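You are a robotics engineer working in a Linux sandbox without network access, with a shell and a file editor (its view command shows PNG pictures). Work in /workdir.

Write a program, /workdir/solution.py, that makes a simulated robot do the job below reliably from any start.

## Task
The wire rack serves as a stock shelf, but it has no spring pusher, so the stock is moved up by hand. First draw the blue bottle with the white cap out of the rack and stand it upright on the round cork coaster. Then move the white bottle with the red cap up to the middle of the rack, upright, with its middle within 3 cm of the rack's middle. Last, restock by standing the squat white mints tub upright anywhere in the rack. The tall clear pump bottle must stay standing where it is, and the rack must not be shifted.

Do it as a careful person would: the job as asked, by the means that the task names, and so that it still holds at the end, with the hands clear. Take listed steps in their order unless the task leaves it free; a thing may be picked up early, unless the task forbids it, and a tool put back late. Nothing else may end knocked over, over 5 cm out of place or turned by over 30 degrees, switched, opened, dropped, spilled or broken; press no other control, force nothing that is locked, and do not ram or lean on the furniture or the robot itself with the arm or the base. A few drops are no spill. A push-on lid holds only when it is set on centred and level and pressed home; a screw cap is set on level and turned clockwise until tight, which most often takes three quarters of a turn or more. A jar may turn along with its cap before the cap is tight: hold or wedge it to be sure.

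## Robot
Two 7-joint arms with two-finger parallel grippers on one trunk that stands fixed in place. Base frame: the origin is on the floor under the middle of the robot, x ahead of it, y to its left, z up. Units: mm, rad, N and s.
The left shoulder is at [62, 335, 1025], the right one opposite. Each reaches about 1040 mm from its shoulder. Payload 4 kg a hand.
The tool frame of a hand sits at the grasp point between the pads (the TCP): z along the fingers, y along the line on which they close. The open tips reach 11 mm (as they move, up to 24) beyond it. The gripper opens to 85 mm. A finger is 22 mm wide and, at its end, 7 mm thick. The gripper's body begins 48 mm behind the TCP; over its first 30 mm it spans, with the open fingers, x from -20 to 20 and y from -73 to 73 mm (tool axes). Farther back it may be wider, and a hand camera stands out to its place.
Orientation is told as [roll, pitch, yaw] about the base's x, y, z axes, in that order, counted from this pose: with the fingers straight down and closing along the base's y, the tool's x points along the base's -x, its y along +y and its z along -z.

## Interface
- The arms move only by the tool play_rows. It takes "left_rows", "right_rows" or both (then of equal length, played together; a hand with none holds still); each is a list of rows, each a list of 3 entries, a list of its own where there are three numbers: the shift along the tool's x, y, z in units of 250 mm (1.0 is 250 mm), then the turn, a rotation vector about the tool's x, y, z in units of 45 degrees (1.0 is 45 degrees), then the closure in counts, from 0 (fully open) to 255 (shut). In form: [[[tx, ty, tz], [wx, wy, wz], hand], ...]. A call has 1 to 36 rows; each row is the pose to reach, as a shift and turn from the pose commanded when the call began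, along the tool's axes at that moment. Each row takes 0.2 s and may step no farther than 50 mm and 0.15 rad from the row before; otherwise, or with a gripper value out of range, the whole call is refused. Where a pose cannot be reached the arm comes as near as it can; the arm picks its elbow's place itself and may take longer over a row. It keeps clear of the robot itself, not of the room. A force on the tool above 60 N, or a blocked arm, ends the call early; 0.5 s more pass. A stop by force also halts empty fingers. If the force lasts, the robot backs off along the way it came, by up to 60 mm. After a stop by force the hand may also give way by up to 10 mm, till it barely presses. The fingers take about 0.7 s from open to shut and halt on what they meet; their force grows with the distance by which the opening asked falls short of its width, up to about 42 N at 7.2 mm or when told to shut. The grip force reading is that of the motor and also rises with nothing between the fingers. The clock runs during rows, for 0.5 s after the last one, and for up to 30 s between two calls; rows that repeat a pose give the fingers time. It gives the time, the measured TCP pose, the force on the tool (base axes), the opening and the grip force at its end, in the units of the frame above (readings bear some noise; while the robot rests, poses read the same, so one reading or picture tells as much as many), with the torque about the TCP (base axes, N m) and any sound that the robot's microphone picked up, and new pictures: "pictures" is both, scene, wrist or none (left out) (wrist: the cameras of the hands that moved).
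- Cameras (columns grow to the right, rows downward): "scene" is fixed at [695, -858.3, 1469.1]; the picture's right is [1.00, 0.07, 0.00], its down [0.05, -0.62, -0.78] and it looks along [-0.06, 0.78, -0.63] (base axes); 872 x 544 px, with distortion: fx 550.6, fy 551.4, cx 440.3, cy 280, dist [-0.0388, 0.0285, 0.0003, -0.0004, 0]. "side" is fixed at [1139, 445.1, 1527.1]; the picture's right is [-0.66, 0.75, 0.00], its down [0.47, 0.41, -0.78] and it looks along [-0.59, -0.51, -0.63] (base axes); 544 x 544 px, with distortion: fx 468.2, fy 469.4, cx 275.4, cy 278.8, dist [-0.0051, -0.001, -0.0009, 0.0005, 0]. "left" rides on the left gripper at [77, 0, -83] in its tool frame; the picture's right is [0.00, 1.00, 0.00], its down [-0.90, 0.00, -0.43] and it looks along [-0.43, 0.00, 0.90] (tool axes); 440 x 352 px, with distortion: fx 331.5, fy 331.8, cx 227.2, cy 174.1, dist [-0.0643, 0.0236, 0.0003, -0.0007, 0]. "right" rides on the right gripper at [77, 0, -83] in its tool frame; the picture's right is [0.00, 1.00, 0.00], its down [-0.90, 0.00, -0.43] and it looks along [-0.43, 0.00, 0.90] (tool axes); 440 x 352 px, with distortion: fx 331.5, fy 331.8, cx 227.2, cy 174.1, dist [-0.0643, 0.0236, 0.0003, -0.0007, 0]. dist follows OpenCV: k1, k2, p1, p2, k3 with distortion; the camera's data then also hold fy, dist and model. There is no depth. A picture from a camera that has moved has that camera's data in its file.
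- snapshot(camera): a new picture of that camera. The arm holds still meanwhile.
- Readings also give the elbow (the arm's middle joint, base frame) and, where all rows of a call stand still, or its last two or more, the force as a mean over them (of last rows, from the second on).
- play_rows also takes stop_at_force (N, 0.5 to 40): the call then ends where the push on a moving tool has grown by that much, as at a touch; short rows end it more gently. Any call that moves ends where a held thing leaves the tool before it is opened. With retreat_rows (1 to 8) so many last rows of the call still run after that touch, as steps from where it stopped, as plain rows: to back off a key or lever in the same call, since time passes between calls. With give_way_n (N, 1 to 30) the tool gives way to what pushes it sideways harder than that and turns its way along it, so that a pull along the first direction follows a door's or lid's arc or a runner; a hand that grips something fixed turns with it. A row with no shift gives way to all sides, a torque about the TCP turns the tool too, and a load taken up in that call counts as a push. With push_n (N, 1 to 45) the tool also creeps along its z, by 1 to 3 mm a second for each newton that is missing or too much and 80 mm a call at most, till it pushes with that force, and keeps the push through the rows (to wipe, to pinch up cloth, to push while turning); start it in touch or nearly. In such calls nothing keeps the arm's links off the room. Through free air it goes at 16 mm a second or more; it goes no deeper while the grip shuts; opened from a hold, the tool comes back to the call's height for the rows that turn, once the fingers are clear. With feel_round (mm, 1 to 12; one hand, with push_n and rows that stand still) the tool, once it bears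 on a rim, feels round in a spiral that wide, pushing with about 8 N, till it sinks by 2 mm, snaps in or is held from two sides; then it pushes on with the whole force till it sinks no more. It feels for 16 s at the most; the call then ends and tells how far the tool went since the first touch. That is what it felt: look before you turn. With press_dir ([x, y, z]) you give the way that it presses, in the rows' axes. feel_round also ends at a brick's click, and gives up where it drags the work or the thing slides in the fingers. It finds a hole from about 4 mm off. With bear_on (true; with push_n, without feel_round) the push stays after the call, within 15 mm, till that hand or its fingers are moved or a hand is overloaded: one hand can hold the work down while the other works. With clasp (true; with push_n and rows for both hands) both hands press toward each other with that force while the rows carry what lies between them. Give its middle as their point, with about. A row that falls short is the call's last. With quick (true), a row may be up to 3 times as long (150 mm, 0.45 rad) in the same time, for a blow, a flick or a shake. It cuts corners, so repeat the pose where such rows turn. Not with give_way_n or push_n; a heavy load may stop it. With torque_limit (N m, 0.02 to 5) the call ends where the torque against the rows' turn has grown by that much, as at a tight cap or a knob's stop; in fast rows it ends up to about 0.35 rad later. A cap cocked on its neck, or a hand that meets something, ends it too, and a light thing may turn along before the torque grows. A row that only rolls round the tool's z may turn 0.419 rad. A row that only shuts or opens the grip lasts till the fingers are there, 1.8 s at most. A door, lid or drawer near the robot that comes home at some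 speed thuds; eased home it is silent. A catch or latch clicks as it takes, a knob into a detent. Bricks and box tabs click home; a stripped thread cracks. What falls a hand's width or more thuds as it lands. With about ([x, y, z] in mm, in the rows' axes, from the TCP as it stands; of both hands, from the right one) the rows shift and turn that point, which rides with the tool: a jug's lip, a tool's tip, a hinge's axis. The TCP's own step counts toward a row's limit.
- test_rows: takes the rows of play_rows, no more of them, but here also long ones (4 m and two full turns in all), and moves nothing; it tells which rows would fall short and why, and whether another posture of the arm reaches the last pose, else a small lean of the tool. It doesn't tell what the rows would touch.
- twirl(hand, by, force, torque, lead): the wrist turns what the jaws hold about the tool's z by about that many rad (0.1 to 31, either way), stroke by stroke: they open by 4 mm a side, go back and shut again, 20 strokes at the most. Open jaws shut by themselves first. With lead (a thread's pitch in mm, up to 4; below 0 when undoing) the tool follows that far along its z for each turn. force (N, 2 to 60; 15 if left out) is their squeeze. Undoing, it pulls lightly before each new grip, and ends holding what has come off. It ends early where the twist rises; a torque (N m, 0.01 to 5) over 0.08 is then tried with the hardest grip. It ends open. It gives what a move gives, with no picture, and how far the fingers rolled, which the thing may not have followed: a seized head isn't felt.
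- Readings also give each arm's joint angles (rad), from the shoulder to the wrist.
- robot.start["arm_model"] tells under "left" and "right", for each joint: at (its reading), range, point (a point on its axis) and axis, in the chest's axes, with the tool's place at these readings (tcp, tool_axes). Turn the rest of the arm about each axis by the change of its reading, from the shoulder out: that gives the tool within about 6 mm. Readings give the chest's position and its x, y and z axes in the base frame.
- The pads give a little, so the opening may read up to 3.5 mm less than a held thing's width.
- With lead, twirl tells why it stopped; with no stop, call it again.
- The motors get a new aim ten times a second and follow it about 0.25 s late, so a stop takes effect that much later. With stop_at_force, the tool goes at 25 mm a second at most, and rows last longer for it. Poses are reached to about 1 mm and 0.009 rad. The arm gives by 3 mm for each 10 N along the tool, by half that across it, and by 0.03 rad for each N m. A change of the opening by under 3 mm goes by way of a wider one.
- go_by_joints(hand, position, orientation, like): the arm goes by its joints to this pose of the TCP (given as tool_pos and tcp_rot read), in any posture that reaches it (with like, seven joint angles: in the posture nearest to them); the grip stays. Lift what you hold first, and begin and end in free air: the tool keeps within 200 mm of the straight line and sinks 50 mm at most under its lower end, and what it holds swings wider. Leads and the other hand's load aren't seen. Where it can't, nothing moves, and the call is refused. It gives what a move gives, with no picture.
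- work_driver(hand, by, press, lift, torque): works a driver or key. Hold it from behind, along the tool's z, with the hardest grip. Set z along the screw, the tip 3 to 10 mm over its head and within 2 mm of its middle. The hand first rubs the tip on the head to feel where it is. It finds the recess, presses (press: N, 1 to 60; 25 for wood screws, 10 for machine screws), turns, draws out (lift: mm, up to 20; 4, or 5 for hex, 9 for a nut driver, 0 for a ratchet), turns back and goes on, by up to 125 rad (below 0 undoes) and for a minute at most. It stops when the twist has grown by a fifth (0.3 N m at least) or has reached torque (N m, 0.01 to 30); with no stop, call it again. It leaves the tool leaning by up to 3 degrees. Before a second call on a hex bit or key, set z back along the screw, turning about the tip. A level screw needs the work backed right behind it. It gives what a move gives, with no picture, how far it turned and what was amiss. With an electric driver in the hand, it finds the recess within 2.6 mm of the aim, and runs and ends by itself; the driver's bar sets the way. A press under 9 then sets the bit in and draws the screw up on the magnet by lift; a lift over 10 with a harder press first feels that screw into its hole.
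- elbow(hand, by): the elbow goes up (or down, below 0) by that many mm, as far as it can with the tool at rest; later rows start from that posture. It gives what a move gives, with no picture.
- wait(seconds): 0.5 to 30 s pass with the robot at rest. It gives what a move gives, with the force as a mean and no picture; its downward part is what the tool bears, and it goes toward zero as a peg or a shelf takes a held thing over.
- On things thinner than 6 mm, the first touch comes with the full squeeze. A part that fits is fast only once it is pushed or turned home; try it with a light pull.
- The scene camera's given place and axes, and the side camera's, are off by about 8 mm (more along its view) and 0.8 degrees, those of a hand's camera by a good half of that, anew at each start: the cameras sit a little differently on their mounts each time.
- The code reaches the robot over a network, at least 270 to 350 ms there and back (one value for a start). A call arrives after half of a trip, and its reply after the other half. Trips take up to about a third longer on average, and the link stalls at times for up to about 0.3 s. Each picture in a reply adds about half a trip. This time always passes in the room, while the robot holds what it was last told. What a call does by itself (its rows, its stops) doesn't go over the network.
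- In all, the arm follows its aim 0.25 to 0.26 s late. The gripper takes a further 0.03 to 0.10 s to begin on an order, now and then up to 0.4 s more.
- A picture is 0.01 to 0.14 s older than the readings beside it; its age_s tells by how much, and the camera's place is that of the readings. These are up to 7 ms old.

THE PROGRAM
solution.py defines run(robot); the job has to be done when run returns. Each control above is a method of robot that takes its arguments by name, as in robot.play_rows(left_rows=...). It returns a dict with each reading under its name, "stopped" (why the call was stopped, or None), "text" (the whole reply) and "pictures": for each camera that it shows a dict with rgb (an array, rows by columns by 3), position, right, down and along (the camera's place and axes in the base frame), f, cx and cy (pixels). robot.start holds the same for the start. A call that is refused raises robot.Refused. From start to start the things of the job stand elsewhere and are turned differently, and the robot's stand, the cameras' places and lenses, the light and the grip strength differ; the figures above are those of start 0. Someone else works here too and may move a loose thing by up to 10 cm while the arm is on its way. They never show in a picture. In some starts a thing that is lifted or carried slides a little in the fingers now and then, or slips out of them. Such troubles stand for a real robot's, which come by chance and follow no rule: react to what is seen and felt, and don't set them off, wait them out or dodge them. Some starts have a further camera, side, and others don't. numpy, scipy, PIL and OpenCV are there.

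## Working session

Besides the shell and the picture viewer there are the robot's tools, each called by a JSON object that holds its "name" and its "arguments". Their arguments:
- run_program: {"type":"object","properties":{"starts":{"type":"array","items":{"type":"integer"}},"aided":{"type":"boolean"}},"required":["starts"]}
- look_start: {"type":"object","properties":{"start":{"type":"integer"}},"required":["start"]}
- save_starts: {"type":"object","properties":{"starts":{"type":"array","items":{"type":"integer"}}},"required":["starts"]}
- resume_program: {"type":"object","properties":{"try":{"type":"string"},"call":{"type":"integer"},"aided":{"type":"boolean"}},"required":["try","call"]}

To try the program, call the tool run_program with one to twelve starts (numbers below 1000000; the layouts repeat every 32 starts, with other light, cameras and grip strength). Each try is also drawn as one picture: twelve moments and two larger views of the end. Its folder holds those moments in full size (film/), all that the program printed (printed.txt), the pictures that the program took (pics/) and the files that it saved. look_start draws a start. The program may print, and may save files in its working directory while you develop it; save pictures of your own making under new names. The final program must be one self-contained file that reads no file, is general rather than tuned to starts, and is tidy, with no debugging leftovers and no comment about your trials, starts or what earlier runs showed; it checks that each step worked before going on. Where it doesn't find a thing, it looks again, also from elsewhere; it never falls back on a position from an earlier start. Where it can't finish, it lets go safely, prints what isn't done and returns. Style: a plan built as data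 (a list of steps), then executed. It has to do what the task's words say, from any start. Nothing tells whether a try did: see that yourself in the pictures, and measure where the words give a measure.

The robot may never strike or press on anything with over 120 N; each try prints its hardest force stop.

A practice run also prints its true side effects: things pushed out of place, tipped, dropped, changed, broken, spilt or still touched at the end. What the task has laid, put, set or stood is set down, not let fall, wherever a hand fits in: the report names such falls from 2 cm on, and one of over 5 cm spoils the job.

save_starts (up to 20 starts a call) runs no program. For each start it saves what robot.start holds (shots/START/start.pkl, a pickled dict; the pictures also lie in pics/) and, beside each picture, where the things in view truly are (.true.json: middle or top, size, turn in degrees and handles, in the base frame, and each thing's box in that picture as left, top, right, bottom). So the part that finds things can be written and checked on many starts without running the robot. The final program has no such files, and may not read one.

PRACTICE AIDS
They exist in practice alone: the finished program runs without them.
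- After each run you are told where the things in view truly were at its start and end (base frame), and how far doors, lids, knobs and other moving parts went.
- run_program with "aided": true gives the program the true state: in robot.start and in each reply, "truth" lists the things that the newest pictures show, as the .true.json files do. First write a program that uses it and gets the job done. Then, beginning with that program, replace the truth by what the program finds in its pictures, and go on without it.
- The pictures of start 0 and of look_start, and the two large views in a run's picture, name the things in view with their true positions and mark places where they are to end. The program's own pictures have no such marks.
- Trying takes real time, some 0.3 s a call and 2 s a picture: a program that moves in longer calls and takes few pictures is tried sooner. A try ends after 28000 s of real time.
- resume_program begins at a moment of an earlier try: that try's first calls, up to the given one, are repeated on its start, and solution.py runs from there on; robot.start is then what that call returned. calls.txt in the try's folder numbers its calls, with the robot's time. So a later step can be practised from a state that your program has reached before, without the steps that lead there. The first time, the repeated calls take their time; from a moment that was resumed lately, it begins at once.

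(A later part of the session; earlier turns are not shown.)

{"name": "run_program", "arguments": {"starts": [36,68], "aided": true}}

```text
start 36: the program crashed; ended at 129 s after 68 calls; force stops 0; side effects: mint tub/cap is still touched; lens cleaner/cap is still touched; picture: runs/005_start36/film.png
truly, at the start (base frame, mm): hand lotion bottle middle [795.0, 177.0, 825.0], turned -91.0 degrees; coaster top [857.0, 541.0, 774.0], turned 174.0 degrees; lens cleaner bottle middle [892.0, 99.0, 825.0], turned -90.0 degrees; wire rack top [832.0, 99.0, 778.0], turned -90.0 degrees; mints tub middle [770.0, -186.0, 794.0], turned -90.0 degrees; hand gel bottle middle [883.0, 16.0, 848.0], turned -91.0 degrees; mints cap middle [770.0, -186.0, 820.0], turned -90.0 degrees
truly, at the end (base frame, mm): hand lotion bottle middle [859.0, 541.0, 831.0], turned -64.0 degrees; coaster top [857.0, 541.0, 774.0], turned 174.0 degrees; lens cleaner bottle middle [834.0, 112.0, 839.0], turned -90.0 degrees; mints tub middle [840.0, 193.0, 882.0], turned -67.0 degrees; hand gel bottle middle [883.0, 18.0, 848.0], turned -91.0 degrees; mints cap middle [838.0, 194.0, 908.0], turned -67.0 degrees; lens cleaner cap middle [838.0, 125.0, 904.0], turned -90.0 degrees; wire rack middle [831.0, 100.0, 823.0], turned -92.0 degrees; gel pump collar middle [883.0, 18.0, 860.0], turned -91.0 degrees; gel pump middle [883.0, 26.0, 961.0], slid to -0.0 (shut 0.0, open 14.0); plush toy middle [1002.0, 447.0, 797.0]; hand lotion cap middle [859.0, 541.0, 898.0], turned -64.0 degrees; coaster middle [857.0, 541.0, 771.0], turned 174.0 degrees; latch of network plug A middle [1160.0, 392.0, 782.0], turned to -0.0 degrees (shut 0.0, open 4.0); network plug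 A middle [1161.0, 393.0, 774.0], turned 110.0 degrees
truly, parts that move: gel pump slides from 0 (shut) to 14 (open) mm: -0 at the start, -0 to -0 on the way, -0 at the end; latch of network plug A turns from 0 (shut) to 4 (open) degrees: -0 at the start, -0 to -0 on the way, -0 at the end
Traceback (most recent call last):
  File "solution.py", line 75, in run
    a.play([(q+[0,0,12-k],R2) for k in np.arange(1.5,20,1.5)],stop_at_force=3); LOG(a.r['text'][:400]); LOG(a.pose()[0]-q,tru(name))
    ~~~~~~^^^^^^^^^^^^^^^^^^^^^^^^^^^^^^^^^^^^^^^^^^^^^^^^^^^^^^^^^^^^^^^^^^^^
  File "solution.py", line 30, in play
    s.r=s.robot.play_rows(**{s.name+'_rows':s.rows(poses[i:i+36])},pictures=pictures if last else 'none',**kw)
        ~~~~~~~~~~~~~~~~~^^^^^^^^^^^^^^^^^^^^^^^^^^^^^^^^^^^^^^^^^^^^^^^^^^^^^^^^^^^^^^^^^^^^^^^^^^^^^^^^^^^^^
Refused: row 1 steps farther than a row can; nothing moved

start 68: the program crashed; ended at 125 s after 68 calls; force stops 0; side effects: mint tub/cap is still touched; lens cleaner/cap is still touched; picture: runs/005_start68/film.png
truly, at the start (base frame, mm): hand lotion bottle middle [795.0, 177.0, 825.0], turned -91.0 degrees; coaster top [857.0, 541.0, 774.0], turned 174.0 degrees; lens cleaner bottle middle [892.0, 99.0, 825.0], turned -90.0 degrees; wire rack top [832.0, 99.0, 778.0], turned -90.0 degrees; mints tub middle [770.0, -186.0, 794.0], turned -90.0 degrees; hand gel bottle middle [883.0, 16.0, 848.0], turned -91.0 degrees; hand lotion cap middle [795.0, 177.0, 892.0], turned -91.0 degrees; mints cap middle [770.0, -186.0, 820.0], turned -90.0 degrees
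truly, at the end (base frame, mm): hand lotion bottle middle [858.0, 540.0, 831.0], turned -64.0 degrees; coaster top [857.0, 541.0, 774.0], turned 174.0 degrees; lens cleaner bottle middle [836.0, 111.0, 839.0], turned -90.0 degrees; wire rack top [832.0, 99.0, 778.0], turned -90.0 degrees; mints tub middle [839.0, 194.0, 883.0], turned -68.0 degrees; hand gel bottle middle [883.0, 16.0, 848.0], turned -91.0 degrees; mints cap middle [837.0, 195.0, 909.0], turned -68.0 degrees; lens cleaner cap middle [839.0, 126.0, 904.0], turned -90.0 degrees; wire rack middle [832.0, 99.0, 823.0], turned -91.0 degrees; gel pump middle [883.0, 24.0, 961.0], slid to -0.0 (shut 0.0, open 14.0); gel pump collar middle [883.0, 16.0, 860.0], turned -91.0 degrees; plush toy middle [1002.0, 447.0, 797.0]; hand lotion cap middle [858.0, 540.0, 898.0], turned -64.0 degrees; coaster middle [857.0, 541.0, 771.0], turned 174.0 degrees; latch of network plug A middle [1160.0, 392.0, 782.0], turned to -0.0 degrees (shut 0.0, open 4.0); network plug A middle [1161.0, 393.0, 774.0], turned 110.0 degrees
truly, parts that move: gel pump slides from 0 (shut) to 14 (open) mm: -0 at the start, -0 to -0 on the way, -0 at the end; latch of network plug A turns from 0 (shut) to 4 (open) degrees: -0 at the start, -0 to -0 on the way, -0 at the end
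Traceback (most recent call last):
  File "solution.py", line 75, in run
    a.play([(q+[0,0,12-k],R2) for k in np.arange(1.5,20,1.5)],stop_at_force=3); LOG(a.r['text'][:400]); LOG(a.pose()[0]-q,tru(name))
    ~~~~~~^^^^^^^^^^^^^^^^^^^^^^^^^^^^^^^^^^^^^^^^^^^^^^^^^^^^^^^^^^^^^^^^^^^^
  File "solution.py", line 30, in play
    s.r=s.robot.play_rows(**{s.name+'_rows':s.rows(poses[i:i+36])},pictures=pictures if last else 'none',**kw)
        ~~~~~~~~~~~~~~~~~^^^^^^^^^^^^^^^^^^^^^^^^^^^^^^^^^^^^^^^^^^^^^^^^^^^^^^^^^^^^^^^^^^^^^^^^^^^^^^^^^^^^^
Refused: row 1 steps farther than a row can; nothing moved
```

View /workdir/runs/005_start36/film.png

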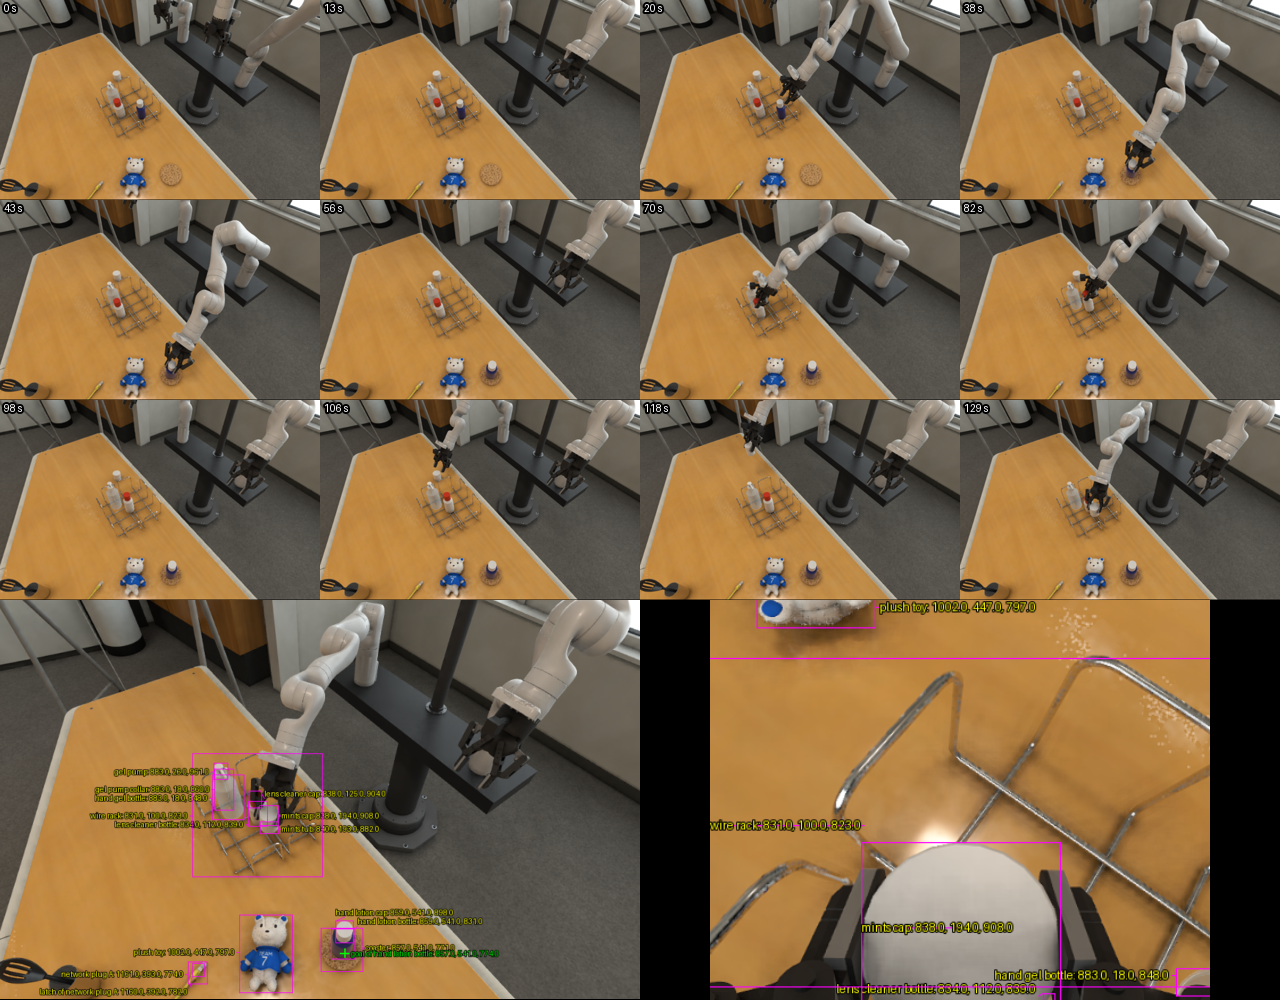

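```bash
cd /workdir && sed "s/'size': \[[^]]*\], //; s/'box': \[[^]]*\]//" runs/005_start36/log.txt | cut -c1-330
```

```text
left joints [0.571, -0.113, 1.033, 1.916, -0.246, 0.763, 0.621] [30.9, 358.4, 1442.6] 5.7 None
right joints [-0.482, -0.035, 0.07, 1.899, -0.426, 0.794, 0.777] [45.1, -327.0, 1447.0] 11.9 None
--- hand lotion bottle [795.  177.  767.5] [857. 541. 774.]
left err [-1.1  1.7 -0.7] F [0.5, -0.2, 1.1] T [-0.04, -0.01, -0.02] op 54.2 0.1 17.4 None
left err [ 1.  -0.8  2.2] F [0.7, -0.1, 0.4] T [0.0, -0.01, 0.03] op 54.2 0.0 19.5 None
{'name': 'hand lotion bottle', 'centre': [795.0, 177.0, 825.0], 'yaw': -91.0, 'tilt': 0, 'foot_top_z': [768.0, 883.0]}
left err [-0.1 -0.3 -2.3] F [-0.3, -0.9, 0.2] T [0.04, 0.01, 0.02] op 54.2 0.0 22.7 None
left err [ 0.1 -0.1  1.8] F [0.3, 0.0, -0.2] T [-0.01, 0.02, -0.03] op 54.2 0.1 24.2 None
left err [ 0.  -0.1  0.1] F [-0.4, 0.1, -0.2] T [-0.03, 0.0, 0.01] op 34.2 34.9 25.9 None
{'name': 'hand lotion bottle', 'centre': [795.0, 177.0, 826.0], 'yaw': -91.0, 'tilt': 0, 'foot_top_z': [768.0, 883.0]}
left err [ 0.8  0.2 -0.5] F [0.0, -2.3, -3.2] T [-0.18, 0.12, -0.03] op 34.2 35.0 28.5 None
left err [-2.   0.5 -0.1] F [0.1, -0.7, -0.4] T [0.02, 0.02, 0.01] op 34.2 35.0 30.7 None
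{'name': 'hand lotion bottle', 'centre': [794.0, 178.0, 953.0], 'yaw': -91.0, 'tilt': 0, 'foot_top_z': [896.0, 1011.0]}
left err [-0.1  1.1  3.1] F [-0.6, 0.3, -0.2] T [0.03, -0.02, 0.01] op 34.2 34.4 35.0 None
left err [-1.4 -1.7 -2.1] F [-1.0, 0.1, -0.3] T [-0.01, 0.0, 0.0] op 34.2 34.4 37.5 None
left err [ 0.7  0.3 -0.1] F [0.2, 0.2, -0.1] T [-0.01, -0.02, -0.03] op 34.2 34.2 39.1 None
{'name': 'hand lotion bottle', 'centre': [858.0, 542.0, 842.0], 'yaw': -64.0, 'tilt': 1, 'foot_top_z': [784.0, 900.0]}
left err [ 1.5 -0.2  8.8] F [0.1, -0.2, 1.0] T [-0.07, 0.01, 0.02] op 34.2 34.7 43.1 stopped in row 10 (left hand): the force on the tool changed by as much as was asked; the commanded pose now lies on the row's line, as far along as the tool got
time_s: 43.1
left_tool_pos: [858.5, 540.8, 900.3]
left_tcp_rot: [0.002, 0.703, -2.887]
left_ft_force: [0.1, -0.2, 1.0]
left_wrist_torque: [-0.07, 0.01, 0.02]
left_opening: 34.2
left_gripper_force: 34.7
left_joint angles: [0.031, 1.014, 0.695, 1.086, -1.03, 0.604, 0.627]
left_elbow: [419.9, 326.7, 1246.6]
right_tool_pos: [480.0, -479.9, 1100.0]
right_tcp_rot: [0.0, 0.604, 3.142]
right_ft_force: [-0
[ 1.5 -0.2  1.3] {'name': 'hand lotion bottle', 'centre': [859.0, 541.0, 831.0], 'yaw': -64.0, 'tilt': 0, 'foot_top_z': [774.0, 889.0]}
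[0.6, 0.5, 1.0]
left err [-0.5 -0.1 -0.1] F [-0.3, -0.5, -0.4] T [0.0, -0.02, 0.02] op 53.6 0.1 46.5 None
{'name': 'hand lotion bottle', 'centre': [859.0, 541.0, 831.0], 'yaw': -64.0, 'tilt': 0, 'foot_top_z': [774.0, 889.0]}
left err [-1.6  1.4 -0.1] F [-0.8, 0.1, -0.2] T [0.0, -0.02, 0.01] op 53.6 0.1 49.6 None
left err [ 1.  -0.5 -1.3] F [-0.1, -0.5, 0.4] T [-0.03, -0.02, 0.01] op 54.2 0.1 51.9 None
left err [ 1.1 -2.1  0.4] F [0.4, 0.3, -0.4] T [0.0, 0.02, -0.01] op 53.4 0.1 55.2 None
{'name': 'hand lotion bottle', 'centre': [859.0, 541.0, 831.0], 'yaw': -64.0, 'tilt': 0, 'foot_top_z': [774.0, 889.0]}
--- lens cleaner bottle [892.   99.  767.5] [832.  99. 778.]
left err [-2.8 -0.8  0.8] F [0.7, 0.0, -0.2] T [0.01, -0.04, 0.0] op 56.9 0.1 60.9 None
left err [ 1.7  2.4 -0. ] F [-0.6, 0.6, -0.5] T [0.01, 0.02, 0.0] op 56.9 0.0 63.1 None
{'name': 'lens cleaner bottle', 'centre': [892.0, 99.0, 825.0], 'yaw': -90.0, 'tilt': 0, 'foot_top_z': [768.0, 883.0]}
left err [-0.8 -0.3 -0.3] F [0.4, 0.4, -1.0] T [0.02, 0.03, 0.04] op 56.9 0.1 66.4 None
left err [ 0.1 -1.2  1.3] F [0.3, -0.1, 0.4] T [-0.01, -0.02, 0.03] op 56.9 0.0 67.9 None
left err [-0.1  0.3 -0.3] F [-0.4, 0.4, -0.8] T [-0.01, 0.01, 0.01] op 36.4 35.0 69.4 None
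{'name': 'lens cleaner bottle', 'centre': [892.0, 99.0, 826.0], 'yaw': -90.0, 'tilt': 0, 'foot_top_z': [768.0, 883.0]}
left err [-0.1  0.7 -0.1] F [-0.1, 1.0, -1.4] T [0.01, 0.0, 0.02] op 36.4 35.4 72.2 None
left err [0.3 2.6 0.8] F [-0.8, 0.2, -0.1] T [0.01, -0.05, 0.01] op 36.4 34.1 74.3 None
{'name': 'lens cleaner bottle', 'centre': [892.0, 102.0, 955.0], 'yaw': -90.0, 'tilt': 1, 'foot_top_z': [897.0, 1013.0]}
left err [-2.3 -3.   0.7] F [-0.3, -0.9, 0.1] T [0.01, -0.03, 0.0] op 36.4 34.5 77.0 None
left err [ 2.1 -1.  -3.3] F [-0.3, -0.6, -0.6] T [0.01, 0.01, 0.01] op 36.4 34.7 79.4 None
left err [0.1 0.5 0.9] F [-1.5, -0.1, -1.0] T [0.01, 0.04, 0.06] op 36.4 34.6 81.0 None
{'name': 'lens cleaner bottle', 'centre': [832.0, 100.0, 848.0], 'yaw': -92.0, 'tilt': 1, 'foot_top_z': [790.0, 906.0]}
left err [-0.2  0.8  8.7] F [1.4, -0.1, 0.8] T [-0.03, -0.01, 0.01] op 36.4 34.9 85.0 stopped in row 11 (left hand): the force on the tool changed by as much as was asked; the commanded pose now lies on the row's line, as far along as the tool got
time_s: 85.0
left_tool_pos: [831.8, 99.8, 904.2]
left_tcp_rot: [0.002, 0.7, 2.847]
left_ft_force: [1.4, -0.1, 0.8]
left_wrist_torque: [-0.03, -0.01, 0.01]
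left_opening: 36.4
left_gripper_force: 34.9
left_joint angles: [0.515, 0.925, 0.489, 1.178, -0.819, 0.487, 0.565]
left_elbow: [353.5, 170.3, 1276.8]
right_tool_pos: [480.0, -479.9, 1100.0]
right_tcp_rot: [0.0, 0.602, 3.142]
right_ft_force: [-0.3
[-0.2  0.8  1.2] {'name': 'lens cleaner bottle', 'centre': [832.0, 100.0, 836.0], 'yaw': -91.0, 'tilt': 0, 'foot_top_z': [778.0, 894.0]}
[-0.4, 0.5, 0.3]
left err [ 0.1 -0.1  0. ] F [0.5, 0.1, -1.0] T [0.0, 0.01, 0.0] op 56.9 0.0 88.5 None
{'name': 'lens cleaner bottle', 'centre': [831.0, 101.0, 836.0], 'yaw': -91.0, 'tilt': 0, 'foot_top_z': [778.0, 894.0]}
left err [ 0.3 -1.6 -0.8] F [0.4, -1.0, -0.4] T [-0.01, 0.01, 0.03] op 56.9 0.1 91.7 None
left err [-1.2  0.1  0.7] F [-0.1, -0.4, 0.3] T [0.0, 0.0, -0.01] op 56.9 0.2 94.0 None
left err [-0.2  1.8  0.4] F [-0.5, 0.1, -0.5] T [0.01, 0.01, -0.03] op 56.9 0.0 98.1 None
{'name': 'lens cleaner bottle', 'centre': [831.0, 101.0, 836.0], 'yaw': -91.0, 'tilt': 0, 'foot_top_z': [778.0, 894.0]}
--- mints tub [ 770. -186.  768.] [834. 184. 778.]
right err [-0.7  1.4  2. ] F [-1.1, -0.1, 0.4] T [0.01, 0.01, 0.02] op 71.2 0.1 103.0 None
right err [ 1.3 -1.9 -2. ] F [0.7, 0.3, 0.3] T [-0.02, 0.03, 0.0] op 71.2 0.0 105.1 None
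{'name': 'mints tub', 'centre': [770.0, -186.0, 794.0], 'yaw': -90.0, 'tilt': 0, 'foot_top_z': [768.0, 820.0]}
right err [-0.7 -0.1  0.6] F [-0.5, -0.1, -0.6] T [0.01, -0.02, 0.0] op 71.2 0.0 108.4 None
right err [-0.7  1.  -0.2] F [0.2, -0.2, 0.5] T [-0.02, 0.01, -0.02] op 71.2 0.1 109.9 None
right err [-0.1  0.   0.2] F [0.8, 0.0, -0.2] T [-0.02, 0.01, 0.02] op 50.7 34.4 111.6 None
{'name': 'mints tub', 'centre': [770.0, -185.0, 794.0], 'yaw': -90.0, 'tilt': 0, 'foot_top_z': [768.0, 820.0]}
right err [ 1.6 -0.3  0.4] F [0.4, -0.7, -0.9] T [0.01, 0.04, 0.01] op 50.7 34.5 114.5 None
right err [ 0.4  0.3 -2.7] F [0.4, 0.2, -1.0] T [0.02, 0.01, 0.0] op 50.7 34.4 117.1 None
{'name': 'mints tub', 'centre': [771.0, -186.0, 1011.0], 'yaw': -89.0, 'tilt': 0, 'foot_top_z': [985.0, 1037.0]}
right err [ -9.3 -65.9  -1.1] F [0.2, 0.2, -0.7] T [0.05, -0.01, 0.03] op 50.7 34.3 121.6 None
right err [ 0.5 13.2 65.8] F [0.5, 1.2, 2.8] T [-0.11, 0.03, 0.02] op 50.7 34.5 125.5 stopped in row 12 (right hand): the arm was blocked (hand on something outside); the commanded pose is now the measured one
right err [ 3.5  8.2 65.9] F [1.3, 0.5, 2.5] T [-0.16, 0.05, 0.05] op 50.7 33.6 127.8 stopped in row 5 (right hand): the arm was blocked (hand on something outside); the commanded pose is now the measured one
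{'name': 'mints tub', 'centre': [840.0, 193.0, 882.0], 'yaw': -67.0, 'tilt': 5, 'foot_top_z': [853.0, 911.0]}
```

```bash
cd /workdir && sed "s/'size': \[[^]]*\], //; s/'box': \[[^]]*\]//" runs/005_start68/log.txt | cut -c1-200 | sed -n 3,18p; grep -n "err" runs/005_start68/log.txt | sed -n 20,24p | cut -c1-200; ls runs/005_start36/pics | head -40; head -30 runs/005_start36/calls.txt | cut -c1-200
```

```text
--- hand lotion bottle [795.  177.  767.5] [857. 541. 774.]
left err [-0.  -0.7  0.9] F [0.2, 0.5, -0.5] T [0.01, -0.01, 0.01] op 54.5 0.0 17.9 None
left err [-0.7  0.2 -0.9] F [-0.3, 0.0, 0.0] T [-0.04, -0.02, -0.02] op 54.5 0.1 20.0 None
{'name': 'hand lotion bottle', 'centre': [795.0, 177.0, 825.0], 'yaw': -91.0, 'tilt': 0, 'foot_top_z': [768.0, 883.0]}
left err [0.  0.8 0.5] F [0.1, 0.2, 0.4] T [0.0, 0.04, 0.02] op 54.5 0.1 22.8 None
left err [ 0.4  0.  -0.1] F [0.1, 0.7, 0.0] T [-0.01, 0.01, -0.01] op 54.5 0.0 24.3 None
left err [-0.3 -0.7  0. ] F [-0.5, -0.4, 0.0] T [0.0, 0.01, 0.0] op 33.9 27.3 25.9 None
{'name': 'hand lotion bottle', 'centre': [795.0, 177.0, 826.0], 'yaw': -91.0, 'tilt': 0, 'foot_top_z': [768.0, 883.0]}
left err [0.1 0.6 1.1] F [0.0, 0.3, -0.8] T [0.0, -0.01, -0.01] op 33.9 26.7 28.6 None
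left err [-1.3 -0.6 -1.2] F [0.0, -0.8, -1.8] T [0.04, 0.0, 0.02] op 33.9 27.3 30.7 None
{'name': 'hand lotion bottle', 'centre': [794.0, 176.0, 954.0], 'yaw': -91.0, 'tilt': 0, 'foot_top_z': [897.0, 1012.0]}
left err [ 1.2  0.8 -2.3] F [1.0, 0.2, -0.1] T [-0.01, -0.05, 0.0] op 33.9 27.1 34.8 None
left err [0.4 0.2 1. ] F [-0.1, -0.3, -0.5] T [0.0, -0.05, 0.01] op 33.9 26.7 37.2 None
left err [-0.4 -0.2 -0.1] F [0.5, -0.4, -0.6] T [-0.02, 0.02, 0.03] op 33.9 26.0 38.6 None
{'name': 'hand lotion bottle', 'centre': [857.0, 541.0, 844.0], 'yaw': -64.0, 'tilt': 0, 'foot_top_z': [786.0, 901.0]}
left err [ 1.1 -0.9  6.8] F [0.8, -0.2, 0.9] T [-0.04, -0.03, 0.02] op 33.9 27.6 42.7 stopped in row 12 (left hand): the force on the tool changed by as much as was asked; the commanded pose now lies 
45:left err [ 0.3 -0.3 -0.1] F [1.1, 0.4, -0.1] T [-0.01, -0.01, 0.03] op 36.3 26.8 67.7 None
47:left err [ 0.   0.2 -0.3] F [0.7, 0.3, -0.3] T [0.0, 0.01, -0.02] op 36.3 27.0 70.1 None
48:left err [-0.8  0.4  0.8] F [0.5, 0.6, -0.4] T [-0.02, 0.0, -0.01] op 36.3 27.2 72.1 None
50:left err [ 0.5 -0.2  0.3] F [0.4, 0.2, -0.6] T [0.01, -0.01, -0.02] op 36.3 27.1 74.8 None
51:left err [-1.7 -0.7 -0.6] F [0.2, -0.1, -1.6] T [0.02, 0.01, -0.01] op 36.3 27.1 77.2 None
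000_left.json
000_left.png
000_right.json
000_right.png
000_scene.json
000_scene.png
000_side.json
000_side.png
005_scene.json
005_scene.png
006_scene.json
006_scene.png
007_scene.json
007_scene.png
009_left.json
009_left.png
011_scene.json
011_scene.png
014_left.json
014_left.png
016_scene.json
016_scene.png
018_left.json
018_left.png
019_scene.json
019_scene.png
023_left.json
023_left.png
023_scene.json
023_scene.png
024_scene.json
024_scene.png
026_scene.json
026_scene.png
028_left.json
028_left.png
029_scene.json
029_scene.png
034_scene.json
034_scene.png
1 5.7 s go_by_joints
2 11.9 s go_by_joints
3 12.2 s snapshot
4 12.8 s snapshot
5 13.4 s snapshot
6 17.4 s play_rows
7 19.5 s play_rows
8 20.1 s snapshot
9 22.7 s play_rows
10 24.2 s play_rows
11 25.9 s play_rows
12 26.4 s snapshot
13 28.5 s play_rows
14 30.7 s play_rows
15 31.3 s snapshot
16 35.0 s play_rows
17 37.5 s play_rows
18 39.1 s play_rows
19 39.9 s snapshot
20 43.1 s play_rows
21 43.5 s snapshot
22 45.0 s wait
23 46.5 s play_rows
24 47.1 s snapshot
25 49.6 s play_rows
26 51.9 s play_rows
27 55.2 s play_rows
28 55.6 s snapshot
29 56.2 s snapshot
30 60.9 s play_rows
```

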